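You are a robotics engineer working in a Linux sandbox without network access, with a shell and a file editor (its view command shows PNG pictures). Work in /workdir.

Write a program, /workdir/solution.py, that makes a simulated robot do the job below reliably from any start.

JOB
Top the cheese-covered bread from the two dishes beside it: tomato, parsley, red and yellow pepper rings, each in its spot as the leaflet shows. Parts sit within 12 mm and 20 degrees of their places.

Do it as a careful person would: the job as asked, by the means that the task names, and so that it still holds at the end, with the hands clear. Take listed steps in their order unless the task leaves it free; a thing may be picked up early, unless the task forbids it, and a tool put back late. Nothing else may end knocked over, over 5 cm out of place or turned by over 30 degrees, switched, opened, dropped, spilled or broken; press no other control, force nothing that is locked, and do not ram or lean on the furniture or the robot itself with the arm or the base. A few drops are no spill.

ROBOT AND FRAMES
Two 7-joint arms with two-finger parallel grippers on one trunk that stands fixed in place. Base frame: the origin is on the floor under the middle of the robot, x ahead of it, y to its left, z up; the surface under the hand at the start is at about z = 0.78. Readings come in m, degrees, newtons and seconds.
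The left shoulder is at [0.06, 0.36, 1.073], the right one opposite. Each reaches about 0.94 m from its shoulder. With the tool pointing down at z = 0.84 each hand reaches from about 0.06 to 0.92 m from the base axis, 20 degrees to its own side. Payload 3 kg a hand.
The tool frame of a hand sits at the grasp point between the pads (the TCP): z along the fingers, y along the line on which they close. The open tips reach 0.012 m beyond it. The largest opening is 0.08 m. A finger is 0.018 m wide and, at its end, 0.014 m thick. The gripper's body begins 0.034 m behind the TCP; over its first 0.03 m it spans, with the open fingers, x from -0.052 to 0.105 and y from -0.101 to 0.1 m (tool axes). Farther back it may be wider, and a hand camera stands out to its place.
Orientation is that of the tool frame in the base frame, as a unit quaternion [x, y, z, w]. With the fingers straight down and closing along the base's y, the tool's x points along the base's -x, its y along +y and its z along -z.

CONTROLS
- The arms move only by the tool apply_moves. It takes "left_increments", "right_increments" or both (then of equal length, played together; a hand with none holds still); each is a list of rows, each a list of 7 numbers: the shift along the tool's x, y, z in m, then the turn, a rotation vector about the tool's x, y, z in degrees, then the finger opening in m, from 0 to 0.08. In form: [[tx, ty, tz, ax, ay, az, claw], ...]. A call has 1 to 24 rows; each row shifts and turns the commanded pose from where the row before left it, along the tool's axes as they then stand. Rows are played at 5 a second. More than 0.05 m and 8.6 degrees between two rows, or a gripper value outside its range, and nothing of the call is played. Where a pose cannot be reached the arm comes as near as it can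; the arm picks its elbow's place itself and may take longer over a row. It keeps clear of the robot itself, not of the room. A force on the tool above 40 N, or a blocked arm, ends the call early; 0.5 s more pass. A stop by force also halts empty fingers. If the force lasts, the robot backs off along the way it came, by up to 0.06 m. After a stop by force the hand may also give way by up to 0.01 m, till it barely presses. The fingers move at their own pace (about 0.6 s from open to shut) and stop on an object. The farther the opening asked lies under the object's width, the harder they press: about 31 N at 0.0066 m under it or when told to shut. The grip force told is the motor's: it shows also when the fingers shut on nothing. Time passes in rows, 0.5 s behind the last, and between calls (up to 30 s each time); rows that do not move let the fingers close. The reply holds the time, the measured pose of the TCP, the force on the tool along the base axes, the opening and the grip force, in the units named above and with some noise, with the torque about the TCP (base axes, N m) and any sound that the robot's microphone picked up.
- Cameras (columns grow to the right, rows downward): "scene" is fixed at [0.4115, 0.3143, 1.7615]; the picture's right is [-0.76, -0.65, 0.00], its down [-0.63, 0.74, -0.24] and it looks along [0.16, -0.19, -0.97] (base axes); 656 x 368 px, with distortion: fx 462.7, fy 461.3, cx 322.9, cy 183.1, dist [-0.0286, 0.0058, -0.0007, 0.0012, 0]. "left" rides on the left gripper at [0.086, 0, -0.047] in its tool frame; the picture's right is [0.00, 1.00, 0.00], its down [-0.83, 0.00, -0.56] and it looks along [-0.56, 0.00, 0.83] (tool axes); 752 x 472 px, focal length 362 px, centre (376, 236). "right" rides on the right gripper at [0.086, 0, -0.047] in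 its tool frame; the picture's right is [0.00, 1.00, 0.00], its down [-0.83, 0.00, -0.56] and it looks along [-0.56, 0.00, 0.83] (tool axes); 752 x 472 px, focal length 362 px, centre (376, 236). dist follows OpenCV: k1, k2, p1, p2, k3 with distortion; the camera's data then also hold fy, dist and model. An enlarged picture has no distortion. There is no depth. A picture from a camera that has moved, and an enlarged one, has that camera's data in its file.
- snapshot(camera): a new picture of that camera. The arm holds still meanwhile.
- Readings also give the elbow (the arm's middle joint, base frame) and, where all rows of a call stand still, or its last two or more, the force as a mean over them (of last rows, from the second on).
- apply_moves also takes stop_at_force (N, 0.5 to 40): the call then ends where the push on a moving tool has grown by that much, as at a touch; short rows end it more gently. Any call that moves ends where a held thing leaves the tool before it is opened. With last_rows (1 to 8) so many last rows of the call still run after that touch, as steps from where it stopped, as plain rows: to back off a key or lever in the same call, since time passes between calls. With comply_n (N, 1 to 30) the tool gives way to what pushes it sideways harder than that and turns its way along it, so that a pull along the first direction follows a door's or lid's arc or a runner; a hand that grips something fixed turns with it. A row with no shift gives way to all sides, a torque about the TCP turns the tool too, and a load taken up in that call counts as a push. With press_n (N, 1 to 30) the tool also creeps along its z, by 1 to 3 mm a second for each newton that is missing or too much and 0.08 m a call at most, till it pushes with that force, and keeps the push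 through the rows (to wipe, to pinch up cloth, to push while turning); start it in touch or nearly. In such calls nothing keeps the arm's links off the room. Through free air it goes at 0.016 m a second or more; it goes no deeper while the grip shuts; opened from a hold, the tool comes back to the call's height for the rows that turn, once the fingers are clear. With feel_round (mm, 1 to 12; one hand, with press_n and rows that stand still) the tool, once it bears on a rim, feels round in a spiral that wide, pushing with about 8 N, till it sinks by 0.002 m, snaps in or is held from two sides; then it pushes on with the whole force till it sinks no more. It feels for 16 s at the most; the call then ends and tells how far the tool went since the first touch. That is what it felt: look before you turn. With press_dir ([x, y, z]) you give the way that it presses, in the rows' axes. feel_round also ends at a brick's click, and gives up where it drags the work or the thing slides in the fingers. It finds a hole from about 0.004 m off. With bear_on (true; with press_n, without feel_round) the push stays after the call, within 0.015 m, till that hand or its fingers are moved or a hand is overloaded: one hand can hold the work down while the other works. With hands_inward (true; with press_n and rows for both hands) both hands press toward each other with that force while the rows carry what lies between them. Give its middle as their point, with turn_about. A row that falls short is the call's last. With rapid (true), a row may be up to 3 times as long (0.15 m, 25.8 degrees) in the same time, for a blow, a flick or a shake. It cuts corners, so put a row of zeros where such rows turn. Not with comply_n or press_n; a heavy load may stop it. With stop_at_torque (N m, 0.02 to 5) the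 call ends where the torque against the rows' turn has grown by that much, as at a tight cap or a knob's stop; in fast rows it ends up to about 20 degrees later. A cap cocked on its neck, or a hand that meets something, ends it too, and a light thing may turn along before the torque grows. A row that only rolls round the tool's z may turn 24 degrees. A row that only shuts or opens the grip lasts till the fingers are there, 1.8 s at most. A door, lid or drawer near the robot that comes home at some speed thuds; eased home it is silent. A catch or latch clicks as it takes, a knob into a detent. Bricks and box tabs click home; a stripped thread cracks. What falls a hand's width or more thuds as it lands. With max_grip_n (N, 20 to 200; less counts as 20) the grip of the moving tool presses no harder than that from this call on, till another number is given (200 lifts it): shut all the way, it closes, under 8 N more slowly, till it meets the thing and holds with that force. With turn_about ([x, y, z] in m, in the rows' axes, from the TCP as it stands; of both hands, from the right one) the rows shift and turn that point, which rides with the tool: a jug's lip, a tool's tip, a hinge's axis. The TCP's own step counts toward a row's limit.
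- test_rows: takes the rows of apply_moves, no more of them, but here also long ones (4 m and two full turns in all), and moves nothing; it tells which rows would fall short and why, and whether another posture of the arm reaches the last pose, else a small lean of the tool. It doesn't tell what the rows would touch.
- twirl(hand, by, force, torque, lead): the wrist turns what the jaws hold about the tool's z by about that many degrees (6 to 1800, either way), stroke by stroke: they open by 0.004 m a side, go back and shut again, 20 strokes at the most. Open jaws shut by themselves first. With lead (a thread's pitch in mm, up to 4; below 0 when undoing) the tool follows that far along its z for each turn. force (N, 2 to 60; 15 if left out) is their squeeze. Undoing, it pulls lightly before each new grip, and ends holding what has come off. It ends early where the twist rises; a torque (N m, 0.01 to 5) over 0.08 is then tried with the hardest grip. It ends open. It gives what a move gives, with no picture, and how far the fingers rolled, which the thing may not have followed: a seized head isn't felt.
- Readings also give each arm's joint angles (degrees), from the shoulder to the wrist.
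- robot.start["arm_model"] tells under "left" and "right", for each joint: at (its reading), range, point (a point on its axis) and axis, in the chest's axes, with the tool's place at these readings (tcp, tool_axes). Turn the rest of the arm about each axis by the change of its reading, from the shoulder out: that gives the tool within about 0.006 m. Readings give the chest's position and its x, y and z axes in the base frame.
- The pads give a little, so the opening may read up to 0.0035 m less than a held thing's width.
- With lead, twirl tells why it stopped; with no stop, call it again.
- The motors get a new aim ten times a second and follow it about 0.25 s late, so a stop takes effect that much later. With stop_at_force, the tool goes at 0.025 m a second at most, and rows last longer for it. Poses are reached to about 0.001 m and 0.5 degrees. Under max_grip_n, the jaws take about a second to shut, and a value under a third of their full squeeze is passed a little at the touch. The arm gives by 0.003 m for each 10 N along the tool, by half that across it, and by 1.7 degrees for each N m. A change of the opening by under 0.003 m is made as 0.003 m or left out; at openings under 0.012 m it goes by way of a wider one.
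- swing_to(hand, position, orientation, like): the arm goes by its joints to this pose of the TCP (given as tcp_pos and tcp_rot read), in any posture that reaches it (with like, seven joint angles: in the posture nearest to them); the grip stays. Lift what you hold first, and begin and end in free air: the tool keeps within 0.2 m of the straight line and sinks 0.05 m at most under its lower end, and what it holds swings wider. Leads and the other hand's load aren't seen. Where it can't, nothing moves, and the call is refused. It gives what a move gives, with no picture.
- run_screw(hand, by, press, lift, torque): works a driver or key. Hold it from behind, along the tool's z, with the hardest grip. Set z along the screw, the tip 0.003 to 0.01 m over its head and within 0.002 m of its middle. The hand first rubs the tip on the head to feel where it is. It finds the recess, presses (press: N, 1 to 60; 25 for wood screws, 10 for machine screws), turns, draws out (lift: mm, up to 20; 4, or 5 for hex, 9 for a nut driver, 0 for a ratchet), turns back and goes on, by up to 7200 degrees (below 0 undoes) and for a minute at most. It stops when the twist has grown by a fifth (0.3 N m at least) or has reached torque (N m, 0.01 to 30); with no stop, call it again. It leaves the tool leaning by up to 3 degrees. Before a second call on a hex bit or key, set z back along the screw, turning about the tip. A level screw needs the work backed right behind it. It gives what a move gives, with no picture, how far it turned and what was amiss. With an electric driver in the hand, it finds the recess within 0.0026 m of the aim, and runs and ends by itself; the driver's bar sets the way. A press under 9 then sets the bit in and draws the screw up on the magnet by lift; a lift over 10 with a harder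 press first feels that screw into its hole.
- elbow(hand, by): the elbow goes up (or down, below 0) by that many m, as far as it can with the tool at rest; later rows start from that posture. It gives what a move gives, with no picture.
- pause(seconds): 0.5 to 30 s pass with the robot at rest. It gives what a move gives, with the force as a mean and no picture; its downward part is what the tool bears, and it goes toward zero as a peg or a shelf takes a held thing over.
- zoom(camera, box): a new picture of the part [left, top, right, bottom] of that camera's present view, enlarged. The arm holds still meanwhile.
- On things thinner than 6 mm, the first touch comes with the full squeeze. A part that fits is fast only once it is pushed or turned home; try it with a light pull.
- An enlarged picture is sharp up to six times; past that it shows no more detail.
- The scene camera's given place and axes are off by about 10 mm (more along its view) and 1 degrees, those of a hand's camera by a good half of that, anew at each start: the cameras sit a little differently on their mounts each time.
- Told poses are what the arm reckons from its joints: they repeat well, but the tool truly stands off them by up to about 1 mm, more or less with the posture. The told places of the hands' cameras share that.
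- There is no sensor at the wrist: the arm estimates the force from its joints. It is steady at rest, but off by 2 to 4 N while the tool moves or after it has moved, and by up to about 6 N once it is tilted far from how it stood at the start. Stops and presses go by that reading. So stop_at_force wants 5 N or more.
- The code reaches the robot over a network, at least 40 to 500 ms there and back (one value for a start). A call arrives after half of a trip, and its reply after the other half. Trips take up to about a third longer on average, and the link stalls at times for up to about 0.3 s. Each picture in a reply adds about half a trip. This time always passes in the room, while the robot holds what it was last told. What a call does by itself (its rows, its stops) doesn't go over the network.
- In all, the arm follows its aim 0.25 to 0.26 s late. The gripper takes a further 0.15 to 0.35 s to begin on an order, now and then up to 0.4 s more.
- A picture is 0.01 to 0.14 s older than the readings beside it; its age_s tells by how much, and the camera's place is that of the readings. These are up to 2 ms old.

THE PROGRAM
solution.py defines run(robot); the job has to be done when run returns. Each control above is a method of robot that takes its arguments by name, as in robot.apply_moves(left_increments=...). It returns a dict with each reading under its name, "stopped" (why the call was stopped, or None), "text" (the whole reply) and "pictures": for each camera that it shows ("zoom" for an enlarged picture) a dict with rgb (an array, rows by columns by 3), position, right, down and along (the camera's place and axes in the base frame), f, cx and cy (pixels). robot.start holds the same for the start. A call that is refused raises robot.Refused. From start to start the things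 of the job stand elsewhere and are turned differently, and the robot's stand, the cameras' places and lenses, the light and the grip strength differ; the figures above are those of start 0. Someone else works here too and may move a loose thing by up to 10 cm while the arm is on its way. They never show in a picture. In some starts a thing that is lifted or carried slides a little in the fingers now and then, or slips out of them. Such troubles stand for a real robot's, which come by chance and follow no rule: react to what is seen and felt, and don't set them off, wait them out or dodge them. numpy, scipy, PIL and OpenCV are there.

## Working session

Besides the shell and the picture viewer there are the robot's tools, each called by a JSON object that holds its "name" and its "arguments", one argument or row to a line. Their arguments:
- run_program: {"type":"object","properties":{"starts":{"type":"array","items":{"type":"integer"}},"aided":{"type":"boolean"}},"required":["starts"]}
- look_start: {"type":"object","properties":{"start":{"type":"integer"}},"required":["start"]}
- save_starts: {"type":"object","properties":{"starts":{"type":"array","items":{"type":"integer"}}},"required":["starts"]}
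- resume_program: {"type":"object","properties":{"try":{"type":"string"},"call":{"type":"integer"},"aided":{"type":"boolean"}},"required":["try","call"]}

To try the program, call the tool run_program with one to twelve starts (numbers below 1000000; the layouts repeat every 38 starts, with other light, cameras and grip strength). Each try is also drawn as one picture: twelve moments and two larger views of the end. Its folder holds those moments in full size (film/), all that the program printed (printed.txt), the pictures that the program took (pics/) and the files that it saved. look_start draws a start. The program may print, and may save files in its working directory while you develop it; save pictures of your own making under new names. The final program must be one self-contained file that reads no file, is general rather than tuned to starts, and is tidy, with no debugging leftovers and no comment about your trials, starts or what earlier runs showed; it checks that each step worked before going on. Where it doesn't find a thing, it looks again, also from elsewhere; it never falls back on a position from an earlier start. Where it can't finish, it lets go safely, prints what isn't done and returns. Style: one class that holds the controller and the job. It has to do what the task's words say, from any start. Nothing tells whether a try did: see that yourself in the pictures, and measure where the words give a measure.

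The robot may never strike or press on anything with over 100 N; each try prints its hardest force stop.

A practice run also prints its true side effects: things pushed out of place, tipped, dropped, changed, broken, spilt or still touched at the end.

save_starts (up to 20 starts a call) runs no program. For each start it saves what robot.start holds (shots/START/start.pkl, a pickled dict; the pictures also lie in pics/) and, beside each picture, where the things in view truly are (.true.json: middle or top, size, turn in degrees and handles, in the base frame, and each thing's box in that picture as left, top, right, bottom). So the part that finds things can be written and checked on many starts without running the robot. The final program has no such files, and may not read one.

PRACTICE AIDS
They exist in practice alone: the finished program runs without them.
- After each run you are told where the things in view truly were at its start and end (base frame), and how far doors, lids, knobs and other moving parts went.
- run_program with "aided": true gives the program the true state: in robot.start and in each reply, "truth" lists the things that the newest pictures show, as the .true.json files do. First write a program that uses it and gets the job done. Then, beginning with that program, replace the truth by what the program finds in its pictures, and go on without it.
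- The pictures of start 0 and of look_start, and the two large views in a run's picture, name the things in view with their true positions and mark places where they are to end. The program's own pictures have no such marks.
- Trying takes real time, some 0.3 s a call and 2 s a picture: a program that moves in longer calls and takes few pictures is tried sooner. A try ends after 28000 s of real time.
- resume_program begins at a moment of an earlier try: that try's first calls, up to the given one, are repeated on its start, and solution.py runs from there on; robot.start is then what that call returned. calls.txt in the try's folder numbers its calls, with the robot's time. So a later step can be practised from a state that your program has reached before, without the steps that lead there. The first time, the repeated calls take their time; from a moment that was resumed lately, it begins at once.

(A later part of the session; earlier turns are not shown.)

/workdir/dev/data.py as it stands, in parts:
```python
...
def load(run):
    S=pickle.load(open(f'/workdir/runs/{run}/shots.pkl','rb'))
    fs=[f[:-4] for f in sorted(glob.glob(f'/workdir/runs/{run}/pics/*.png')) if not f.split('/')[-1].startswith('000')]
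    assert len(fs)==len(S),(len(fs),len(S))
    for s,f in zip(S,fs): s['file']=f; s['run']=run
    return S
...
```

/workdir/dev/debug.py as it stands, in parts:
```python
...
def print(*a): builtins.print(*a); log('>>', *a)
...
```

```bash
cd /workdir && for k in 56 61; do echo == $k; grep -B14 ">> Looking again: the hand\|>> Looking again: the fingers" runs/028_start$k/log.txt | grep -v "ask 39\|ask 29" | cut -c1-190; done
```

```text
== 56
red pepper ring (-0.033, 0.033) call 77 t 120.1
   take 0.0 rise 0.0  [ 0.792  0.237  0.798 18.     0.   ] put 0.0 [ 0.667  0.002  0.828 13.5    0.   ] shift [ 0. -0.] tests 16 | was red pe [791.9 237.4] y108 z0.784 s0.86
     saw 80 red pe [791.5 237.4] y112 z0.784 s0.87 diff [-0.4  0. ] 4
     down [-0.2  0.   0.5] [0.0, -0.2, 1.2]
      STOP 83 stopped in row 1 (left hand): the held thing left the tool; the commanded pose is now the measured one
     ask 31.39 gap 31.5 F 1.6
     saw 86 red pe [665.7   1.6] y108 z0.839 s0.87 diff [-0.8 -0.8] 4
     load F 1.6 [0. 0. 1.]
     down [ 0.1 -0.5  0.5] [2.1, -0.4, 0.4]
     ask 35.00 gap 35.5 F 0.1
     saw 91 red pe [667.1   0.4] y104 z0.814 s0.83 diff [ 0.  -1.2] 0
   STALE dish [0.069 0.026] 11.489916192960013
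red pepper ring (0.033, -0.033) call 91 t 142.0
   take 4.7 rise 0.0  [   0.878    0.183    0.801 -150.01    26.   ] put 1.6 [  0.577  -0.001   0.831 -54.     26.   ] shift [-0.  0.] tests 17 | was red pe [883.7 185.5] y127 z0.784 s0.86
>> Looking again: the hand did not get where it was sent
== 61
   take 16.0 rise 6.5  [   0.81    -0.036    0.807 -223.      20.   ] put 1.3 [  0.62   -0.098   0.837 -89.5    20.   ] shift [ 0. -0.] tests 26 | was yellow [813.3 -38.6] y92 z0.784 s0.85
     saw 148 yellow [817.7 -39. ] y96 z0.784 s0.83 diff [ 4.4 -0.4] 4
     down [-0.3 -1.  -0.4] [-0.5, 0.0, 2.3]
     ask 30.76 gap 30.4 F 0.2
     ask 28.79 gap 28.3 F 0.2
     ask 27.79 gap 27.6 F 0.0
     ask 26.79 gap 26.6 F 0.1
>> Looking again: the fingers found nothing to hold
--
     red pe [ 575.  -140.7] y104 z0.814 s0.81 [ 33.3 -30. ] 0
     parsle [ 381.3 -318.4] y217 z0.784 s0.83 [296.1 -36.8] -7
     parsle [ 513.8 -296.3] y183 z0.784 s0.86 [185.4  39.4] -41
     parsle [ 437.1 -368.4] y113 z0.784 s0.87 [290.7  37.9] -111
     yellow [818.9 -40.2] y92 z0.784 s0.85 [-212.    67.1] -12
     green  [863.4  54.4] y28 z0.784 s0.85 [-309.7   29.9] 44
     red pe [ 667.1 -140.3] y112 z0.814 s0.84 [-33.2  33.6] 8
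     yellow [ 623.3 -186.5] y100 z0.814 s0.82 [30.4 36.5] -4
yellow pepper ring (-0.033, -0.033) call 175 t 265.2
      no: short: row 7, 8, 9, 10 (row 7: the arm is stretched; short by 0.005 m and 8.0 degrees; another posture of the arm reaches the last pose)
      no: short: row 9, 10, 11, 12 (row 9: the arm is stretched; short by 0.005 m and 8.0 degrees; another posture of the arm reaches the last pose)
      no: short: row 9, 10, 11, 12 (row 9: the arm is stretched; short by 0.005 m and 8.0 degrees; another posture of the arm reaches the last pose)
      no: short: row 9, 10, 11, 12 (row 9: the arm is stretched; short by 0.006 m and 8.0 degrees; another posture of the arm reaches the last pose)
   take 15.4 rise 5.9  [   0.813   -0.041    0.807 -170.5     26.   ] put 4.6 [   0.617   -0.091    0.837 -158.5     26.   ] shift [-4. -2.] tests 34 | was yellow [818.9 -40.2] y92 z0.784 s0
>> Looking again: the hand did not get where it was sent
--
   take 14.6 rise 6.5  [   0.813   -0.039    0.807 -193.      26.   ] put 4.9 [   0.655   -0.109    0.837 -172.639   26.   ] shift [-4. -2.] tests 38 | was yellow [818.9 -39.9] y92 z0.784 s0
     saw 197 yellow [818.1 -40.7] y92 z0.784 s0.84 diff [-0.8 -0.8] 0
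     down [-0.3 -0.3  0.8] [-1.2, -0.8, 1.3]
     ask 31.17 gap 31.1 F 0.0
     ask 30.09 gap 30.1 F 0.1
     ask 28.09 gap 28.0 F 0.1
     ask 27.09 gap 26.9 F 0.1
>> Looking again: the fingers found nothing to hold
```

```bash
cd /workdir && cat dev/griptest.py | head -50; cat dev/gl.py | head -30; sed -n 64,76p runs/028_start54/calls.txt | cut -c1-200; python - <<'E'
import re,glob,numpy as np
rows=[]
for f in sorted(glob.glob('runs/02[1-8]_*/log.txt')):
    shape=None; first=False
    for l in open(f):
        m=re.match(r'(tomato|red|yellow|parsley)',l)
        if m: shape=m[1]
        m=re.match(r'\s+ask ([\d.]+) gap ([\d.]+) F ([-\d.]+)',l)
        if m and float(m[1])%1>0.001 and float(m[3])>0.6: rows.append((shape,float(m[1]),float(m[2]),float(m[3]),f))
for s in('tomato','red','yellow','parsley'):
    a=np.array([r[1:4] for r in rows if r[0]==s]); print(s,len(a),'ask',np.percentile(a[:,0],[0,50,100]),'gap-ask',np.percentile(a[:,1]-a[:,0],[0,1,10,50,90,100]).round(2),'F',np.percentile(a[:,2],[0,10,50,90,99,100]).round(1))
for r in rows:
    if r[3]>5.5 or r[2]-r[1]<-.7: print(r)
E
```

```text
def run(robot):
    d=Dev(robot); T0=d.truth
    T=lambda n:[x for x in T0 if n in x['name']]
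    B=T('covered')[0]
    key=round(robot.start['left_tcp_pos'][0],3)
    plan=PLANS[key]
    def hold(h,g,n=1,**k):
        d.gap[h]=g; return d.upd(robot.apply_moves(**{h+'_increments':[[0,0,0,0,0,0,g]]*n},**k))
    items=[('right','tomato',T('tomato')[0],0.031)]+[('left',n,x,0.032) for n in ('red pepper','yellow pepper') for x in T(n)]
    for (h,n,x,w),(asks,kw) in zip(items,plan):
        az=B['yaw']+180 if n=='tomato' else (T('pepper dish')[0]['yaw']+90)%180-90
        c=np.array(x['centre']); c[2]=0.784+0.0135
        first=abs(d.pose(h)[0][2]-c[2])>0.1
        d.go(h,*([(c+[0,0,0.25],down(az))] if first else []),(c+[0,0,0.04],down(az)),gap=w+0.010); d.go(h,(c,down(az)),step=0.01)
        f=lambda r:'%.1f@%.1f%s'%(r[h+'_finger_gap']*1000,r[h+'_grip_force'],'!' if r['stopped'] else '')
        s='%s %s '%(n[:6],kw)
        for g in asks:
            s+=' ask %.1f: '%g+f(hold(h,g/1000,1,**kw))+' '+f(d.upd(robot.pause(seconds=0.5)))
        s+=' '+f(d.upd(robot.pause(seconds=0.5)))
        s+=' up '+f(d.go(h,(c+[0,0,0.02],down(az)),step=0.01))
        y=min(d.T(n),key=lambda x:np.linalg.norm(np.array(x['centre'][:2])-c[:2])); s+=' z%.3f'%y['centre'][2]
        s+=' down '+f(d.go(h,(c+[0,0,0.0005],down(az)),step=0.01))
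        hold(h,w+0.008); d.go(h,(c+[0,0,0.04],down(az)))
        print(s)
import pickle,sys,glob
for d in sorted(glob.glob(sys.argv[1])):
    L=pickle.load(open(d+'/log.pkl','rb')); print('=====',d)
    for n in sys.argv[2:]:
        print('--',n); print(' | '.join('%.1f:%.1f@%.1f%s%s'%(a,r[0],r[1],'!' if r[2] else '','' if abs(r2[1]-r[1])<1.2 else '>%.1f@%.1f'%r2[:2])+('' if r3[1]<1 and not r3[2] else ' OPEN%.1f@%.1f'%r3[:2]) for m,a,r,r2,r3,t,g,*_ in L if m==n))
64 111.8 s snapshot
65 112.8 s zoom
66 117.3 s test_rows
67 119.9 s apply_moves
68 120.3 s snapshot
69 122.4 s apply_moves
70 124.5 s apply_moves
71 126.0 s apply_moves
72 127.9 s apply_moves
73 130.8 s apply_moves
74 131.2 s snapshot
75 132.7 s apply_moves
76 135.0 s apply_moves
tomato 78 ask [27.69 28.29 28.79] gap-ask [-5.75 -1.57 -0.1   0.14  0.35  0.58] F [ 0.8  1.   1.3  1.7  4.9 12.8]
red 133 ask [29.69 30.86 31.49] gap-ask [-0.19 -0.1   0.11  0.34  0.64  0.91] F [0.9 1.2 1.9 2.5 3.4 3.6]
yellow 131 ask [29.69 30.92 31.49] gap-ask [-0.15 -0.12  0.05  0.28  0.61  0.97] F [0.7 1.2 1.9 2.7 3.3 4.4]
parsley 364 ask [17.79 20.39 21.26] gap-ask [-0.41 -0.23  0.01  0.51  1.27  2.21] F [0.7 1.  2.5 5.  6.1 7.9]
('parsley', 20.43, 21.9, 5.9, 'runs/021_start0/log.txt')
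('parsley', 20.89, 21.8, 6.2, 'runs/022_start2/log.txt')
('parsley', 20.52, 21.8, 5.8, 'runs/023_start10/log.txt')
('parsley', 20.42, 21.4, 5.8, 'runs/023_start13/log.txt')
('parsley', 20.86, 21.8, 5.7, 'runs/023_start13/log.txt')
('parsley', 18.39, 19.5, 6.0, 'runs/023_start46/log.txt')
('parsley', 20.29, 21.6, 6.0, 'runs/024_start14/log.txt')
('parsley', 20.82, 21.6, 5.6, 'runs/024_start39/log.txt')
('parsley', 18.49, 19.6, 5.6, 'runs/025_start2/log.txt')
('parsley', 20.69, 21.8, 5.8, 'runs/025_start2/log.txt')
('parsley', 20.41, 21.6, 6.2, 'runs/025_start2/log.txt')
('parsley', 20.49, 22.0, 5.7, 'runs/025_start24/log.txt')
('parsley', 20.79, 22.6, 5.6, 'runs/026_start5/log.txt')
('parsley', 20.39, 22.6, 7.9, 'runs/026_start5/log.txt')
('parsley', 18.59, 19.4, 5.7, 'runs/027_start11031/log.txt')
('parsley', 20.32, 21.6, 6.3, 'runs/027_start7037/log.txt')
('tomato', 27.95, 22.2, 12.8, 'runs/028_start54/log.txt')
```

```bash
cd /workdir && cat > solution.py <<'E'
import numpy as np
def run(robot):
    print('start gap', robot.start['left_finger_gap']*1000)
    def read(n):
        r=[robot.pause(seconds=0.5) for _ in range(n)]
        g=np.array([x['left_finger_gap'] for x in r])*1000
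        return '%.2f +-%.2f F %.1f'%(g.mean(),g.std(),np.mean([x['left_grip_force'] for x in r]))
    def ask(g):
        t=robot.pause(seconds=0.5)['clock']
        r=robot.apply_moves(left_increments=[[0]*6+[g/1000]])
        print('ask',g,'gap %.1f F %.1f'%(r['left_finger_gap']*1000,r['left_grip_force']),'dt %.1f'%(r['clock']-t),'!' if r['stopped'] else '','then',read(10))
    print('free',read(30))
    for g in (27.95,38,27.95,38,28.15,38,28.35,38,28.55,38,28.75,38,27.75,38): ask(g)
E
ls runs/ | grep 028; ls runs/0*/log.pkl | tr '\n' ' ' | cut -c1-600
```

```text
028_start49
028_start51
028_start54
028_start56
028_start61
runs/013_start0/log.pkl runs/013_start14/log.pkl runs/013_start16/log.pkl runs/013_start7/log.pkl runs/017_start14/log.pkl runs/017_start38/log.pkl runs/017_start45/log.pkl runs/017_start54/log.pkl runs/018_start0/log.pkl runs/018_start14/log.pkl runs/018_start54/log.pkl 
```

{"name": "resume_program", "arguments": {
  "try": "028_start54",
  "call": 70
}}

```text
start 54: the program ran to its end; ended at 404 s after 198 calls; force stops 0; side effects: none; picture: runs/029_start54/film.png
truly, at the start (base frame, m): red pepper ring middle [0.756, 0.277, 0.788], turned -111.0 degrees; red pepper ring middle [0.797, 0.203, 0.788], turned 135.0 degrees; yellow pepper ring middle [0.776, 0.156, 0.788], turned 91.0 degrees; yellow pepper ring middle [0.734, 0.233, 0.788], turned -40.0 degrees; curly parsley tuft middle [0.421, -0.049, 0.791], turned -82.0 degrees; curly parsley tuft middle [0.346, -0.126, 0.791], turned -140.0 degrees; curly parsley tuft middle [0.478, -0.098, 0.791], turned -172.0 degrees; curly parsley tuft middle [0.404, -0.173, 0.791], turned 114.0 degrees; cherry tomato slice middle [0.44, -0.134, 0.788], turned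 -153.0 degrees; pizza leaflet middle [0.655, -0.229, 0.913], turned -134.0 degrees; cheese-covered bread middle [0.585, 0.038, 0.805], turned -135.0 degrees; square garnish dish middle [0.412, -0.112, 0.785], turned -133.0 degrees; small pizza board middle [0.585, 0.038, 0.788], turned -135.0 degrees; green pepper ring middle [0.712, 0.183, 0.788], turned -162.0 degrees; square pepper dish middle [0.767, 0.216, 0.785], turned -114.0 degrees; green pepper ring middle [0.821, 0.248, 0.788], turned 147.0 degrees
truly, at the end (base frame, m): red pepper ring middle [0.756, 0.277, 0.788], turned -111.0 degrees; red pepper ring middle [0.797, 0.203, 0.788], turned 135.0 degrees; yellow pepper ring middle [0.776, 0.156, 0.788], turned 91.0 degrees; yellow pepper ring middle [0.734, 0.233, 0.788], turned -40.0 degrees; curly parsley tuft middle [0.346, -0.126, 0.791], turned -140.0 degrees; curly parsley tuft middle [0.404, -0.173, 0.791], turned 114.0 degrees; square garnish dish middle [0.412, -0.112, 0.785], turned -133.0 degrees; cheese-covered bread middle [0.585, 0.038, 0.805], turned -135.0 degrees; small pizza board middle [0.585, 0.038, 0.788], turned -135.0 degrees; pizza leaflet middle [0.655, -0.229, 0.913], turned -134.0 degrees; green pepper ring middle [0.712, 0.183, 0.788], turned -162.0 degrees
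start gap 37.6
free 37.60 +-0.00 F 0.0
ask 27.95 gap 27.6 F 2.1 dt 1.7 ! then 27.60 +-0.00 F 2.1
ask 38 gap 37.6 F 0.1 dt 1.5  then 37.60 +-0.00 F 0.1
ask 27.95 gap 28.2 F 1.8 dt 1.3  then 28.00 +-0.00 F 1.8
ask 38 gap 38.0 F 0.1 dt 1.3  then 38.00 +-0.00 F 0.1
ask 28.15 gap 27.4 F 2.2 dt 1.7 ! then 27.40 +-0.00 F 2.4
ask 38 gap 38.4 F 0.0 dt 1.6  then 38.40 +-0.00 F 0.1
ask 28.35 gap 27.8 F 3.2 dt 1.3  then 27.60 +-0.00 F 2.1
ask 38 gap 37.6 F 0.2 dt 1.5  then 37.60 +-0.00 F 0.1
ask 28.55 gap 27.6 F 2.3 dt 1.6 ! then 27.60 +-0.00 F 2.2
ask 38 gap 37.6 F 0.0 dt 1.5  then 37.60 +-0.00 F 0.0
ask 28.75 gap 22.8 F 12.7 dt 1.7 ! then 28.80 +-0.00 F 0.1
ask 38 gap 37.8 F 0.1 dt 1.2  then 37.80 +-0.00 F 0.1
ask 27.75 gap 26.4 F 2.2 dt 1.4  then 26.40 +-0.00 F 2.0
ask 38 gap 38.2 F 0.0 dt 1.6  then 38.20 +-0.00 F 0.1
```

```bash
cd /workdir && cp dev/main.py solution.py; grep -n "def run" -A48 runs/018_start54/solution.py | tail -50 | cut -c1-220; cat runs/018_start54/printed.txt | cut -c1-900 | head -12; ls runs | sed 's/_.*//' | uniq -c | tr '\n' ' '
```

```text
49:def run(robot):
50-    d=Dev(robot); T0=d.truth; rng=np.random.default_rng(int(abs(robot.start['left_tcp_pos'][0])*1e4))
51-    T=lambda n:[x for x in T0 if n in x['name']]
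52-    B=T('covered')[0]; log=[]
53-    def ask(h,g):
54-        d.gap[h]=g/1000; return d.upd(robot.apply_moves(**{h+'_increments':[[0,0,0,0,0,0,g/1000]]}))
55-    items=[('right','tomato',T('tomato')[0],31,130),('left','ring',T('yellow pepper')[0],32,130)]
56-    for h,n,x,w,N in items:
57-        az=B['yaw']+180 if n=='tomato' else (T('pepper dish')[0]['yaw']+90)%180-90
58-        c=np.array(x['centre']); c[2]=0.784+0.014
59-        if h=='left': d.go('right',(d.pose('right')[0]+[0,0,.1],None),([0.3,-0.55,1.1],down(-40)))
60-        d.go(h,(c+[0,0,0.25],down(az)),(c+[0,0,0.04],down(az)),gap=w/1000+0.008); d.go(h,(c,down(az)),step=0.01); d.go(h,(c,down(az)))
61-        for k in range(2):
62-            r=ask(h,0); r=d.upd(robot.pause(seconds=3)); g0=r[h+'_finger_gap']*1000; ask(h,w+5)
63-        for w0 in np.arange(g0+12,g0,-.5):
64-            r=ask(h,w0); ask(h,w0+5)
65-            if r[h+'_grip_force']>.5: break
66-        print(n,g0,w0,r[h+'_finger_gap']); w0+=.5 if n=='ring' else 1.2; sg=1
67-        for k in range(N):
68-            mode=rng.choice(['off','far','near']); dep=rng.uniform(.7,3.2)
69-            op=w0-dep+(4.2 if mode=='near' else 10)
70-            if mode=='off':
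71-                sg=-sg; d.upd(robot.apply_moves(**{h+'_increments':[[0,0,0,0,0,0,op/1000],[0,0,0,0,0,0,op/1000],[0,.0025*sg,0,0,0,0,op/1000]]}))
72-            else: ask(h,op)
73-            g=d.last[h+'_finger_gap']*1000; a=g-round(g-(w0-dep))+.29
74-            r=ask(h,a); r2=d.upd(robot.pause(seconds=.5))
75-            log.append((n,mode,w0-(a-.29),a,g,*[(q[h+'_finger_gap']*1000,q[h+'_grip_force'],bool(q['stopped'])) for q in (r,r2)]))
76-        ask(h,40); d.go(h,(c+[0,0,0.04],down(az)))
77-        pickle.dump(log,open('log.pkl','wb'))
tomato 10.200000000000001 15.200000000000003 0.0152
ring 13.4 15.399999999999999 0.0136
      2 003       1 004       1 005       2 006       1 007       2 008       4 009       1 010       1 011       1 012       4 013      10 014       5 015       1 016       4 017       3 018       6 019       1 020       2 021      10 022      10 023      10 024       6 025       6 026      12 027       5 028       1 029 
```

```bash
cd /workdir && python - <<'E'
import pickle,glob,numpy as np
for f in sorted(glob.glob('runs/018*/log.pkl')):
    L=pickle.load(open(f,'rb'))
    for n in('tomato','ring'):
        for mode in('off','far','near'):
            R=[l for l in L if l[0]==n and l[1]==mode]
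            bad=[l for l in R if l[5][0]<l[3]-2 or l[6][0]<l[3]-2]
            print(f[5:17],n,mode,len(R),'bad',len(bad),[('dep %.1f a %.2f g %.1f'%l[2:5],'%.1f@%.1f'%l[5][:2]) for l in bad[:2]])
print(open('runs/017_start54/solution.py').read().split('def run')[1][:2200])
E
```

```text
018_start0/l tomato off 42 bad 0 []
018_start0/l tomato far 40 bad 0 []
018_start0/l tomato near 48 bad 0 []
018_start0/l ring off 48 bad 0 []
018_start0/l ring far 38 bad 0 []
018_start0/l ring near 44 bad 0 []
018_start14/ tomato off 44 bad 0 []
018_start14/ tomato far 42 bad 0 []
018_start14/ tomato near 44 bad 0 []
018_start14/ ring off 50 bad 0 []
018_start14/ ring far 35 bad 0 []
018_start14/ ring near 45 bad 0 []
018_start54/ tomato off 39 bad 0 []
018_start54/ tomato far 38 bad 0 []
018_start54/ tomato near 53 bad 0 []
018_start54/ ring off 38 bad 0 []
018_start54/ ring far 37 bad 0 []
018_start54/ ring near 55 bad 0 []
(robot):
    d=Dev(robot); T0=d.truth; rng=np.random.default_rng(int(abs(robot.start['left_tcp_pos'][0])*1e4))
    T=lambda n:[x for x in T0 if n in x['name']]
    B=T('covered')[0]; log=[]
    def ask(h,g):
        d.gap[h]=g/1000; return d.upd(robot.apply_moves(**{h+'_increments':[[0,0,0,0,0,0,g/1000]]}))
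    tf=T('tuft')
    items=[('right','tomato',T('tomato')[0],31,(27.0,29.0),30),('right','tuftL',tf[0],23,(20.0,22),20),
           ('left','ringL',T('red pepper')[0],32,(29.5,31),30),('left','ringD',T('red pepper')[1],32,(28.5,30),20),('left','scan',T('yellow pepper')[0],32,None,70)]
    for h,n,x,w,rg,N in items:
        az=B['yaw']+180 if n=='tomato' else (x['yaw']+90+60)%180-60 if 'tuft' in n else (T('pepper dish')[0]['yaw']+90)%180-90
        c=np.array(x['centre']); c[2]=0.784+(0.0155 if 'tuft' in n else 0.014)
        first=abs(d.pose(h)[0][2]-c[2])>0.1
        if first and h=='left': d.go('right',(d.pose('right')[0]+[0,0,.1],None),([0.3,-0.55,1.1],down(-40)))
        d.go(h,*([(c+[0,0,0.25],down(az))] if first else []),(c+[0,0,0.04],down(az)),gap=w/1000+0.008); d.go(h,(c,down(az)),step=0.01); d.go(h,(c,down(az)))
        if rg is None:
            for k in range(3):
                r=ask(h,0); r=d.upd(robot.pause(seconds=3)); g0=r[h+'_finger_gap']*1000; ask(h,w+5)
            rg=(g0+.8,g0+1.8); w=22
        for k in range(N):
            g=d.last[h+'_finger_gap']*1000; p=rng.uniform(-.5,.5) if n=='scan' else -.25
            a=g-round(g-rng.uniform(*rg)+.25)-p; t0=d.last['clock']
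            r=ask(h,a); r2=d.upd(robot.pause(seconds=1.5)); t1=d.last['clock']; r3=ask(h,w+rng.uniform(4,7))
            log.append((n,a,*[(q[h+'_finger_gap']*1000,q[h+'_grip_force'],bool(q['stopped'])) for q in (r,r2,r3)],r['clock']-t0,d.gap[h]*1000,p))
        d.go(h,(c+[0,0,0.04],down(az)))
        pickle.dump(log,open('log.pkl','wb'))
```

```bash
cd /workdir && python - <<'E'
import pickle,glob,numpy as np
rows=[]
for f in sorted(glob.glob('runs/017*/log.pkl')):
    L=pickle.load(open(f,'rb'))
    for n in('tomato','tuftL','ringL','ringD','scan'):
        R=[l for l in L if l[0]==n]
        bad=[l for l in R if l[2][0]<l[1]-2 or l[3][0]<l[1]-2 or l[2][1]>9]
        print(f[5:17],n,len(R),'bad',len(bad), sorted(round(l[-1],2) for l in bad) if n=='scan' else ['%.2f>%.1f@%.1f'%(l[1],*l[2][:2]) for l in bad])
    R=[l for l in L if l[0]=='tomato']; print('   ',' '.join('%.2f>%.1f@%.1f'%(l[1],*l[3][:2]) for l in R[:14]))
# free moves in the natural runs: step of the reading
import re
for f in sorted(glob.glob('runs/028*/log.txt'))+sorted(glob.glob('runs/027*/log.txt'))[:4]:
    A=[(float(m[1]),float(m[2]),float(m[3])) for m in re.finditer(r'ask ([\d.]+) gap ([\d.]+) F ([-\d.]+)',open(f).read())]
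    fr=np.array([g-a for a,g,F in A if a%1==0]); print(f[5:19],len(fr),'free gap-ask',fr.min().round(1),fr.max().round(1),'odd tenths',sum(round(g*10)%2 for a,g,F in A))
E
```

```text
017_start14/ tomato 30 bad 1 ['27.35>22.0@13.5']
017_start14/ tuftL 20 bad 0 []
017_start14/ ringL 30 bad 0 []
017_start14/ ringD 20 bad 1 ['28.65>27.2@25.1']
017_start14/ scan 70 bad 42 [-0.49, -0.13, -0.1, -0.09, -0.08, -0.05, -0.03, -0.03, -0.02, -0.02, 0.0, -0.0, -0.0, 0.05, 0.07, 0.07, 0.08, 0.08, 0.09, 0.09, 0.11, 0.13, 0.16, 0.17, 0.19, 0.22, 0.25, 0.26, 0.27, 0.27, 0.27, 0.3, 0.31, 0.36, 0.38, 0.38, 0.42, 0.43, 0.44, 0.45, 0.45, 0.46]
    28.05>28.1@1.6 28.35>27.9@1.8 28.05>28.1@1.0 28.55>28.6@0.9 27.85>28.0@1.1 29.25>29.3@0.4 29.45>29.4@0.8 27.65>27.9@1.9 28.05>28.1@1.4 28.45>28.6@0.8 27.75>28.0@1.5 28.15>28.4@0.8 27.65>27.9@1.3 28.05>28.1@1.3
017_start38/ tomato 30 bad 0 []
017_start38/ tuftL 20 bad 0 []
017_start38/ ringL 30 bad 0 []
017_start38/ ringD 20 bad 0 []
017_start38/ scan 70 bad 30 [-0.49, -0.48, -0.0, 0.02, 0.05, 0.06, 0.07, 0.07, 0.1, 0.11, 0.12, 0.12, 0.15, 0.15, 0.17, 0.17, 0.17, 0.19, 0.2, 0.22, 0.28, 0.29, 0.3, 0.32, 0.34, 0.36, 0.39, 0.4, 0.42, 0.49]
    28.45>28.6@0.8 28.85>28.9@1.2 29.15>29.1@1.1 28.45>28.6@1.1 26.85>27.3@2.7 27.55>27.9@2.3 28.15>28.3@1.9 28.55>28.7@1.8 26.95>27.4@2.2 27.65>28.1@1.7 27.25>27.6@2.7 27.85>28.1@1.6 27.35>27.7@2.1 27.95>28.2@1.5
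017_start45/ tomato 30 bad 0 []
017_start45/ tuftL 20 bad 0 []
017_start45/ ringL 30 bad 0 []
017_start45/ ringD 20 bad 0 []
017_start45/ scan 70 bad 25 [-0.46, -0.46, -0.45, 0.04, 0.07, 0.08, 0.11, 0.12, 0.15, 0.17, 0.21, 0.21, 0.23, 0.23, 0.24, 0.27, 0.28, 0.28, 0.32, 0.34, 0.38, 0.38, 0.4, 0.4, 0.5]
    28.05>28.6@1.5 26.85>27.3@1.4 28.25>28.4@1.1 28.65>28.7@0.9 28.95>28.8@0.2 28.05>28.1@1.1 28.35>28.6@0.2 27.85>28.0@0.6 29.25>29.0@0.1 28.25>28.4@0.9 27.45>27.7@1.2 27.95>28.1@1.2 27.35>27.6@1.3 27.95>28.1@0.9
017_start54/ tomato 30 bad 1 ['28.65>22.4@12.2']
017_start54/ tuftL 20 bad 1 ['21.05>21.2@11.8']
017_start54/ ringL 30 bad 1 ['29.05>24.2@16.2']
017_start54/ ringD 20 bad 1 ['29.45>29.2@31.0']
017_start54/ scan 70 bad 30 [-0.45, -0.08, -0.05, -0.04, -0.03, -0.03, -0.03, 0.01, 0.04, 0.08, 0.09, 0.09, 0.1, 0.14, 0.14, 0.14, 0.17, 0.17, 0.19, 0.22, 0.25, 0.27, 0.28, 0.29, 0.3, 0.3, 0.31, 0.45, 0.45, 0.48]
    28.65>28.4@0.5 27.65>27.6@1.0 27.85>27.6@0.6 29.05>28.8@0.1 28.85>28.8@0.0 28.85>28.8@0.0 27.05>27.0@0.3 27.25>27.2@1.0 28.45>28.4@0.6 27.65>27.6@0.7 28.65>28.4@0.0 27.65>27.6@0.4 28.05>27.8@0.3 28.05>28.0@0.4
028_start49/lo 16 free gap-ask -0.6 0.5 odd tenths 19
028_start51/lo 15 free gap-ask -0.3 0.4 odd tenths 13
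028_start54/lo 14 free gap-ask -0.6 0.6 odd tenths 0
028_start56/lo 13 free gap-ask -0.4 0.5 odd tenths 11
028_start61/lo 26 free gap-ask -0.7 0.3 odd tenths 23
027_start10004 16 free gap-ask -0.4 0.4 odd tenths 5
027_start1103/ 12 free gap-ask -0.4 0.4 odd tenths 12
027_start11031 12 free gap-ask -0.7 0.3 odd tenths 17
027_start2054/ 11 free gap-ask -0.6 0.5 odd tenths 8
```

```bash
cd /workdir && cat > solution.py <<'E'
import numpy as np, pickle
def run(robot):
    rng=np.random.default_rng(1); out=[]; hi=True
    for k in range(260):
        a=rng.uniform(35,44) if hi else rng.uniform(26,31); hi=not hi
        r=robot.apply_moves(left_increments=[[0]*6+[a/1000]],right_increments=[[0]*6+[a/1000]])
        r2=robot.apply_moves(left_increments=[[0]*6+[a/1000]],right_increments=[[0]*6+[a/1000]]) if k<60 else r
        out.append((a,*[q[h+'_finger_gap']*1000 for q in (r,r2) for h in('left','right')]))
    pickle.dump(out,open('log.pkl','wb'))
E
```

```text
(no output)
```

{"name": "run_program", "arguments": {
  "starts": [54,14],
  "aided": true
}}

```text
start 54: the program ran to its end; ended at 453 s after 320 calls; force stops 0; side effects: none; picture: runs/030_start54/film.png
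truly, at the start (base frame, m): red pepper ring middle [0.756, 0.277, 0.788], turned -111.0 degrees; red pepper ring middle [0.797, 0.203, 0.788], turned 135.0 degrees; yellow pepper ring middle [0.776, 0.156, 0.788], turned 91.0 degrees; yellow pepper ring middle [0.734, 0.233, 0.788], turned -40.0 degrees; curly parsley tuft middle [0.421, -0.049, 0.791], turned -82.0 degrees; curly parsley tuft middle [0.346, -0.126, 0.791], turned -140.0 degrees; curly parsley tuft middle [0.478, -0.098, 0.791], turned -172.0 degrees; curly parsley tuft middle [0.404, -0.173, 0.791], turned 114.0 degrees; cherry tomato slice middle [0.44, -0.134, 0.788], turned -153.0 degrees; pizza leaflet middle [0.655, -0.229, 0.913], turned -134.0 degrees; cheese-covered bread middle [0.585, 0.038, 0.805], turned -135.0 degrees; square garnish dish middle [0.412, -0.112, 0.785], turned -133.0 degrees; small pizza board middle [0.585, 0.038, 0.788], turned -135.0 degrees; green pepper ring middle [0.712, 0.183, 0.788], turned -162.0 degrees; square pepper dish middle [0.767, 0.216, 0.785], turned -114.0 degrees; green pepper ring middle [0.821, 0.248, 0.788], turned 147.0 degrees
truly, at the end (base frame, m): red pepper ring middle [0.756, 0.277, 0.788], turned -111.0 degrees; red pepper ring middle [0.797, 0.203, 0.788], turned 135.0 degrees; yellow pepper ring middle [0.776, 0.156, 0.788], turned 91.0 degrees; yellow pepper ring middle [0.734, 0.233, 0.788], turned -40.0 degrees; curly parsley tuft middle [0.421, -0.049, 0.791], turned -82.0 degrees; curly parsley tuft middle [0.346, -0.126, 0.791], turned -140.0 degrees; curly parsley tuft middle [0.478, -0.098, 0.791], turned -172.0 degrees; curly parsley tuft middle [0.404, -0.173, 0.791], turned 114.0 degrees; cherry tomato slice middle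 [0.44, -0.134, 0.788], turned -153.0 degrees; pizza leaflet middle [0.655, -0.229, 0.913], turned -134.0 degrees; cheese-covered bread middle [0.585, 0.038, 0.805], turned -135.0 degrees; square garnish dish middle [0.412, -0.112, 0.785], turned -133.0 degrees; small pizza board middle [0.585, 0.038, 0.788], turned -135.0 degrees; green pepper ring middle [0.712, 0.183, 0.788], turned -162.0 degrees; square pepper dish middle [0.767, 0.216, 0.785], turned -114.0 degrees; green pepper ring middle [0.821, 0.248, 0.788], turned 147.0 degrees

start 14: the program ran to its end; ended at 382 s after 320 calls; force stops 0; side effects: none; picture: runs/030_start14/film.png
truly, at the start (base frame, m): red pepper ring middle [0.781, 0.255, 0.788], turned -139.0 degrees; red pepper ring middle [0.783, 0.171, 0.788], turned 108.0 degrees; yellow pepper ring middle [0.742, 0.138, 0.788], turned 63.0 degrees; yellow pepper ring middle [0.74, 0.227, 0.788], turned -67.0 degrees; curly parsley tuft middle [0.451, -0.068, 0.791], turned -87.0 degrees; curly parsley tuft middle [0.37, -0.138, 0.791], turned -145.0 degrees; curly parsley tuft middle [0.503, -0.122, 0.791], turned -177.0 degrees; curly parsley tuft middle [0.424, -0.19, 0.791], turned 109.0 degrees; cherry tomato slice middle [0.462, -0.154, 0.788], turned -158.0 degrees; pizza leaflet middle [0.69, -0.243, 0.913], turned -137.0 degrees; green pepper ring middle [0.698, 0.193, 0.788], turned 171.0 degrees; square pepper dish middle [0.762, 0.196, 0.785], turned -142.0 degrees; cheese-covered bread middle [0.585, 0.038, 0.805], turned -135.0 degrees; square garnish dish middle [0.437, -0.13, 0.785], turned -138.0 degrees; small pizza board middle [0.585, 0.038, 0.788], turned -135.0 degrees; green pepper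 ring middle [0.825, 0.199, 0.788], turned 120.0 degrees
truly, at the end (base frame, m): red pepper ring middle [0.781, 0.255, 0.788], turned -139.0 degrees; red pepper ring middle [0.783, 0.171, 0.788], turned 108.0 degrees; yellow pepper ring middle [0.742, 0.138, 0.788], turned 63.0 degrees; yellow pepper ring middle [0.74, 0.227, 0.788], turned -67.0 degrees; curly parsley tuft middle [0.451, -0.068, 0.791], turned -87.0 degrees; curly parsley tuft middle [0.37, -0.138, 0.791], turned -145.0 degrees; curly parsley tuft middle [0.503, -0.122, 0.791], turned -177.0 degrees; curly parsley tuft middle [0.424, -0.19, 0.791], turned 109.0 degrees; cherry tomato slice middle [0.462, -0.154, 0.788], turned -158.0 degrees; pizza leaflet middle [0.69, -0.243, 0.913], turned -137.0 degrees; green pepper ring middle [0.698, 0.193, 0.788], turned 171.0 degrees; square pepper dish middle [0.762, 0.196, 0.785], turned -142.0 degrees; cheese-covered bread middle [0.585, 0.038, 0.805], turned -135.0 degrees; square garnish dish middle [0.437, -0.13, 0.785], turned -138.0 degrees; small pizza board middle [0.585, 0.038, 0.788], turned -135.0 degrees; green pepper ring middle [0.825, 0.199, 0.788], turned 120.0 degrees
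```

```bash
cd /workdir && cp dev/main.py solution.py; python - <<'E'
import pickle,numpy as np
np.set_printoptions(precision=2,suppress=True,linewidth=200)
w=lambda x:(x+.5)%1-.5
for k in(54,14):
    A=np.array(pickle.load(open(f'runs/030_start{k}/log.pkl','rb')))
    for h in(1,2):
        a,g,g2=A[:,0],A[:,h],A[:,h+2]
        print(k,h,'repeat diff',np.unique((g2-g)[:60].round(1),return_counts=True),'gap-ask',np.percentile(g-a,[0,2,50,98,100]))
        for name,s in(('close',slice(1,None,2)),('open',slice(2,None,2))):
            i=np.arange(len(a))[s]; d=g[i]-g[i-1]
            best=max(np.arange(.9,1.1,.001),key=lambda q:abs(np.exp(2j*np.pi*d/q).mean()))
            print('   ',name,'step %.3f'%best,'coh %.2f'%abs(np.exp(2j*np.pi*d/best).mean()),'drift mean %.2f sd %.2f'%(w(d).mean(),w(d).std()),np.unique(w(d).round(1),return_counts=True))
        print('   phase',(g[:30]%1))
E
```

```text
54 1 repeat diff (array([0.]), array([60])) gap-ask [-0.52 -0.48  0.01  0.45  0.51]
    close step 1.000 coh 1.00 drift mean 0.00 sd 0.00 (array([0.]), array([130]))
    open step 1.000 coh 1.00 drift mean 0.00 sd 0.00 (array([0.]), array([129]))
   phase [0. 0. 0. 0. 0. 0. 0. 0. 0. 0. 0. 0. 0. 0. 0. 0. 0. 0. 0. 0. 0. 0. 0. 0. 0. 0. 0. 0. 0. 0.]
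54 2 repeat diff (array([0.]), array([60])) gap-ask [-0.52 -0.48  0.01  0.45  0.51]
    close step 1.000 coh 1.00 drift mean 0.00 sd 0.00 (array([0.]), array([130]))
    open step 1.000 coh 1.00 drift mean 0.00 sd 0.00 (array([0.]), array([129]))
   phase [0. 0. 0. 0. 0. 0. 0. 0. 0. 0. 0. 0. 0. 0. 0. 0. 0. 0. 0. 0. 0. 0. 0. 0. 0. 0. 0. 0. 0. 0.]
14 1 repeat diff (array([0.]), array([60])) gap-ask [-0.61 -0.5  -0.    0.45  0.54]
    close step 0.998 coh 0.94 drift mean -0.00 sd 0.06 (array([-0.2, -0.1,  0. ,  0.1]), array([ 3, 15, 97, 15]))
    open step 0.999 coh 0.95 drift mean 0.00 sd 0.05 (array([-0.1,  0. ,  0.1]), array([15, 93, 21]))
   phase [0.  0.9 0.  0.9 0.9 0.  0.  0.  0.  0.  0.  0.  0.9 0.  0.9 0.  0.  0.  0.  0.  0.  0.  0.1 0.9 0.  0.  0.  0.  0.  0.9]
14 2 repeat diff (array([0.]), array([60])) gap-ask [-0.61 -0.5  -0.    0.45  0.54]
    close step 0.998 coh 0.94 drift mean -0.00 sd 0.06 (array([-0.2, -0.1,  0. ,  0.1]), array([ 3, 15, 97, 15]))
    open step 0.999 coh 0.95 drift mean 0.00 sd 0.05 (array([-0.1,  0. ,  0.1]), array([15, 93, 21]))
   phase [0.  0.9 0.  0.9 0.9 0.  0.  0.  0.  0.  0.  0.  0.9 0.  0.9 0.  0.  0.  0.  0.  0.  0.  0.1 0.9 0.  0.  0.  0.  0.  0.9]
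```

```bash
cd /workdir && cat > solution.py <<'E'
import numpy as np, pickle
def run(robot):
    rng=np.random.default_rng(2); out=[]
    def ask(g,rows=None):
        r=robot.apply_moves(left_increments=rows or [[0]*6+[g/1000]])
        return r['left_finger_gap']*1000,r['left_grip_force'],bool(r['stopped']),r['clock']
    print('exact',ask(27.95))
    sg=1
    for k in range(330):
        off=rng.choice([0,0,1.2]) ; sg=-sg if off else sg
        g,_,_,t=ask(38)
        if off: g,_,_,t=ask(38,[[0,sg*off/1000,0,0,0,0,.038]])
        top=rng.choice([29.6,28.6,27.6]); p=rng.choice([.15,.22,.29,.36,.43])
        a=g-round(g-top)+p
        r=ask(a); out.append((g,a,p,off,*r[:3],r[3]-t))
        pickle.dump(out,open('log.pkl','wb'))
E
```

```text
(no output)
```

{"name": "resume_program", "arguments": {
  "try": "028_start54",
  "call": 70
}}

```text
start 54: the program ran to its end; ended at 1181 s after 761 calls; force stops 0; side effects: pz tomato broken; picture: runs/031_start54/film.png
truly, at the start (base frame, m): red pepper ring middle [0.756, 0.277, 0.788], turned -111.0 degrees; red pepper ring middle [0.797, 0.203, 0.788], turned 135.0 degrees; yellow pepper ring middle [0.776, 0.156, 0.788], turned 91.0 degrees; yellow pepper ring middle [0.734, 0.233, 0.788], turned -40.0 degrees; curly parsley tuft middle [0.421, -0.049, 0.791], turned -82.0 degrees; curly parsley tuft middle [0.346, -0.126, 0.791], turned -140.0 degrees; curly parsley tuft middle [0.478, -0.098, 0.791], turned -172.0 degrees; curly parsley tuft middle [0.404, -0.173, 0.791], turned 114.0 degrees; cherry tomato slice middle [0.44, -0.134, 0.788], turned -153.0 degrees; pizza leaflet middle [0.655, -0.229, 0.913], turned -134.0 degrees; cheese-covered bread middle [0.585, 0.038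, 0.805], turned -135.0 degrees; square garnish dish middle [0.412, -0.112, 0.785], turned -133.0 degrees; small pizza board middle [0.585, 0.038, 0.788], turned -135.0 degrees; green pepper ring middle [0.712, 0.183, 0.788], turned -162.0 degrees; square pepper dish middle [0.767, 0.216, 0.785], turned -114.0 degrees; green pepper ring middle [0.821, 0.248, 0.788], turned 147.0 degrees
truly, at the end (base frame, m): red pepper ring middle [0.756, 0.277, 0.788], turned -111.0 degrees; red pepper ring middle [0.797, 0.203, 0.788], turned 135.0 degrees; yellow pepper ring middle [0.776, 0.156, 0.788], turned 91.0 degrees; curly parsley tuft middle [0.421, -0.049, 0.791], turned -82.0 degrees; curly parsley tuft middle [0.346, -0.126, 0.791], turned -140.0 degrees; curly parsley tuft middle [0.478, -0.098, 0.791], turned -172.0 degrees; curly parsley tuft middle [0.404, -0.173, 0.791], turned 114.0 degrees; cherry tomato slice middle [0.441, -0.133, 0.788], turned -156.0 degrees; square garnish dish middle [0.412, -0.112, 0.785], turned -133.0 degrees; cheese-covered bread middle [0.585, 0.038, 0.805], turned -135.0 degrees; small pizza board middle [0.585, 0.038, 0.788], turned -135.0 degrees; pizza leaflet middle [0.655, -0.229, 0.913], turned -134.0 degrees
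exact (22.2, 12.5, True, 126.0)
```

```bash
cd /workdir && cp dev/main.py solution.py; python - <<'E'
import pickle,numpy as np
L=pickle.load(open('runs/031_start54/log.pkl','rb'))
print(' | '.join('%.1f %.2f%s>%.1f@%.1f%s'%(g,a,'o' if off else '',r,F,'!' if s else '') for g,a,p,off,r,F,s,t in L[:60]))
A=np.array(L,float); bad=A[:,4]<A[:,1]-2
print(bad.sum(),[(i,*A[i,:6].round(2)) for i in np.where(bad)[0]])
for lo in range(0,330,55): B=A[lo:lo+55]; print(lo,[round(B[(abs(B[:,1]-B[:,2]-t)<.5),5].mean(),1) for t in(29.6,28.6,27.6)])
E
```

```text
38.0 30.15o>30.0@0.1 | 38.0 29.43>29.2@0.1 | 38.0 30.22>30.0@0.1 | 38.0 28.36>28.2@0.5 | 38.2 29.63o>29.2@0.0 | 38.2 28.42>28.2@0.0 | 38.2 28.42>28.2@0.0 | 38.2 29.35>29.2@0.0 | 38.2 28.56o>28.2@0.1 | 38.2 27.49o>27.4@0.3 | 38.4 28.83>28.4@0.0 | 38.4 27.76o>27.6@0.4 | 38.4 28.55>28.4@0.1 | 38.4 29.62>29.6@0.0 | 38.4 28.76>28.4@0.0 | 38.4 27.76o>27.6@0.6 | 37.6 30.03o>29.6@0.2 | 37.6 29.89o>29.6@0.1 | 37.6 27.96>27.8@0.7 | 37.6 28.75>28.8@0.1 | 37.6 29.89o>29.6@0.0 | 37.6 28.96o>28.8@0.2 | 37.6 27.89>28.0@1.0 | 38.0 29.29>29.0@0.1 | 38.0 29.36>29.0@0.1 | 38.0 29.43>29.0@0.1 | 38.0 29.29>29.0@0.1 | 38.0 29.36o>29.0@0.0 | 38.0 28.29>28.0@0.4 | 38.0 30.36>30.0@0.0 | 38.0 29.36>29.0@0.1 | 38.0 30.22>30.0@0.0 | 38.0 30.29>30.0@0.1 | 38.0 29.36>29.0@0.1 | 38.0 29.22>29.0@0.0 | 38.0 30.43o>30.0@0.1 | 38.0 29.36>29.0@0.0 | 38.0 28.29o>28.0@0.2 | 38.0 28.36>28.0@0.1 | 38.0 29.15>29.0@0.2 | 38.0 30.29o>30.0@0.0 | 38.0 28.36>28.0@0.1 | 38.0 30.15>30.0@0.0 | 38.0 28.43>28.0@0.0 | 38.0 30.22>30.0@0.2 | 38.0 29.29>29.0@0.0 | 38.0 29.36>29.0@0.0 | 38.0 29.43>29.0@0.1 | 38.0 28.15o>28.0@0.1 | 38.0 28.36>28.0@0.1 | 38.0 29.29>29.0@0.0 | 38.0 29.22o>29.0@0.0 | 38.0 28.43>28.0@0.1 | 38.0 30.15>30.0@0.1 | 38.0 30.29o>30.0@0.0 | 38.0 30.36o>30.0@0.0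 | 38.0 30.15>30.0@0.0 | 38.0 29.15>29.0@0.2 | 38.0 28.29>28.0@0.0 | 38.0 28.15>28.0@0.0
0 []
0 [np.float64(0.1), np.float64(0.1), np.float64(0.3)]
55 [np.float64(0.1), np.float64(0.1), np.float64(0.0)]
110 [np.float64(0.1), np.float64(0.1), np.float64(0.1)]
165 [np.float64(0.1), np.float64(0.0), np.float64(0.1)]
220 [np.float64(0.0), np.float64(0.1), np.float64(0.1)]
275 [np.float64(0.1), np.float64(0.1), np.float64(0.0)]
```

```bash
cd /workdir && python - <<'E'
import pickle,glob,numpy as np
f2=lambda r:'%.1f@%.1f%s'%(r[0],r[1],'!' if r[2] else '')
for f in sorted(glob.glob('runs/017*/log.pkl')):
    L=pickle.load(open(f,'rb'))
    isbad=lambda l:l[2][0]<l[1]-2 or l[3][0]<l[1]-2 or l[2][1]>9
    for i,l in enumerate(L):
        if l[0]!='scan' and isbad(l): print(f[9:16],l[0],'prev open',f2(L[i-1][4]),'ask %.2f'%l[1],f2(l[2]),f2(l[3]),'dt %.1f'%l[5],'next',f2(L[i+1][3]),'%.2f'%L[i+1][1])
    R=[l for l in L if l[0]!='scan' and not isbad(l)]; print('   good: ! rate %.2f'%np.mean([l[2][2] for l in R]),'dt',np.percentile([l[5] for l in R],[5,50,95]).round(1))
    S=[l for l in L if l[0]=='scan']; print('   scan',' '.join('%+.2f:%.1f>%s>%s'%(l[-1],l[1],f2(l[2]),f2(l[3])) for l in S[:9]))
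for f in sorted(glob.glob('runs/018*/log.pkl')):
    L=pickle.load(open(f,'rb'))
    for n in('tomato','ring'): R=[l for l in L if l[0]==n]; print(f[9:16],n,'F',np.percentile([l[6][1] for l in R],[10,50,90]).round(1),'!',np.mean([l[5][2] for l in R]).round(2))
E
grep -h -A1 "STOP.*row 1 .*left the tool" runs/02[2-8]*/log.txt | grep -c "ask"; grep "^71 \|^70 \|^40 \|^39 " runs/028_start54/calls.txt
```

```text
start14 tomato prev open 35.1@0.0 ask 27.35 22.0@13.5! 27.2@0.1 dt 1.2 next 28.1@0.0 28.35
start14 ringD prev open 36.4@0.0 ask 28.65 27.2@25.1 28.8@0.0 dt 1.3 next 28.8@0.1 29.05
   good: ! rate 0.03 dt [1.  1.2 1.5]
   scan -0.08:14.6>13.7@32.8!>13.6@33.4 -0.20:14.8>15.3@2.5>15.3@2.4 +0.45:14.8>13.7@30.2!>13.7@30.6 -0.21:15.0>15.4@2.2>15.3@2.0 +0.40:13.9>14.7@6.2>14.7@6.5 -0.24:14.9>15.3@2.2>15.3@2.1 -0.37:14.7>15.3@2.6>15.3@3.1 +0.38:14.7>13.7@33.1!>13.6@33.4 -0.16:14.8>15.4@2.5>15.3@2.6
   good: ! rate 0.04 dt [1.1 1.3 1.5]
   scan -0.13:14.7>15.4@2.6>15.3@2.2 +0.06:14.2>13.6@34.7!>13.6@35.0 -0.21:14.8>15.4@2.4>15.3@2.9 -0.18:14.5>15.2@2.9>15.2@3.2 +0.10:14.1>14.5@12.6>14.9@4.2 +0.19:14.7>13.8@26.9!>13.8@27.4 +0.05:14.7>14.7@11.6>13.6@34.7 -0.46:15.1>15.3@2.9>15.3@2.8 +0.22:15.1>13.8@31.4!>13.8@31.1
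   good: ! rate 0.00 dt [1.2 1.4 1.5]
   scan +0.04:15.5>14.6@20.1!>14.6@19.8 +0.12:15.5>15.0@19.5>14.6@20.0 +0.03:15.6>16.7@1.7>16.7@2.1 +0.03:15.6>16.5@1.9>16.5@2.1 +0.39:15.1>15.3@1.5!>16.0@2.5 -0.26:16.2>16.7@0.9>16.7@2.2 -0.11:15.7>16.7@1.6>16.7@1.7 -0.26:15.9>16.7@2.4>16.7@2.2 -0.46:16.1>14.8@16.3>14.7@16.1
start54 tomato prev open 27.6@0.0 ask 28.65 22.4@12.2! 28.4@0.5 dt 1.7 next 27.6@1.0 27.65
start54 tuftL prev open 29.8@0.1 ask 21.05 21.2@11.8 21.6@2.9 dt 1.3 next 21.4@2.3 20.65
start54 ringL prev open 37.8@0.0 ask 29.05 24.2@16.2! 29.2@0.0 dt 1.7 next 31.2@0.0 31.45
start54 ringD prev open 36.2@0.1 ask 29.45 29.2@31.0 29.2@0.1 dt 1.2 next 29.2@0.1 29.45
   good: ! rate 0.00 dt [1.3 1.4 1.6]
   scan -0.36:14.2>15.2@4.6>15.2@4.4 +0.46:13.7>14.8@7.0>14.8@7.3 -0.50:15.3>15.6@2.4>15.6@2.2 -0.15:14.8>15.4@3.4>15.2@3.4 -0.28:14.7>15.2@3.3>15.2@3.5 -0.42:15.8>16.4@0.2>16.4@0.1 -0.19:14.6>15.2@3.4>15.2@3.6 -0.26:15.5>15.6@1.7>15.6@1.5 -0.46:16.1>16.0@1.6>16.0@1.2
start0/ tomato F [0.6 1.3 2.1] ! 0.02
start0/ ring F [1.6 3.6 5.8] ! 0.0
start14 tomato F [0.  0.6 1.3] ! 0.02
start14 ring F [0.4 2.2 4.3] ! 0.0
start54 tomato F [0.  0.9 1.6] ! 0.03
start54 ring F [1.9 4.  9. ] ! 0.0
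39
39 70.1 s apply_moves
40 71.4 s apply_moves
70 124.5 s apply_moves
71 126.0 s apply_moves
```

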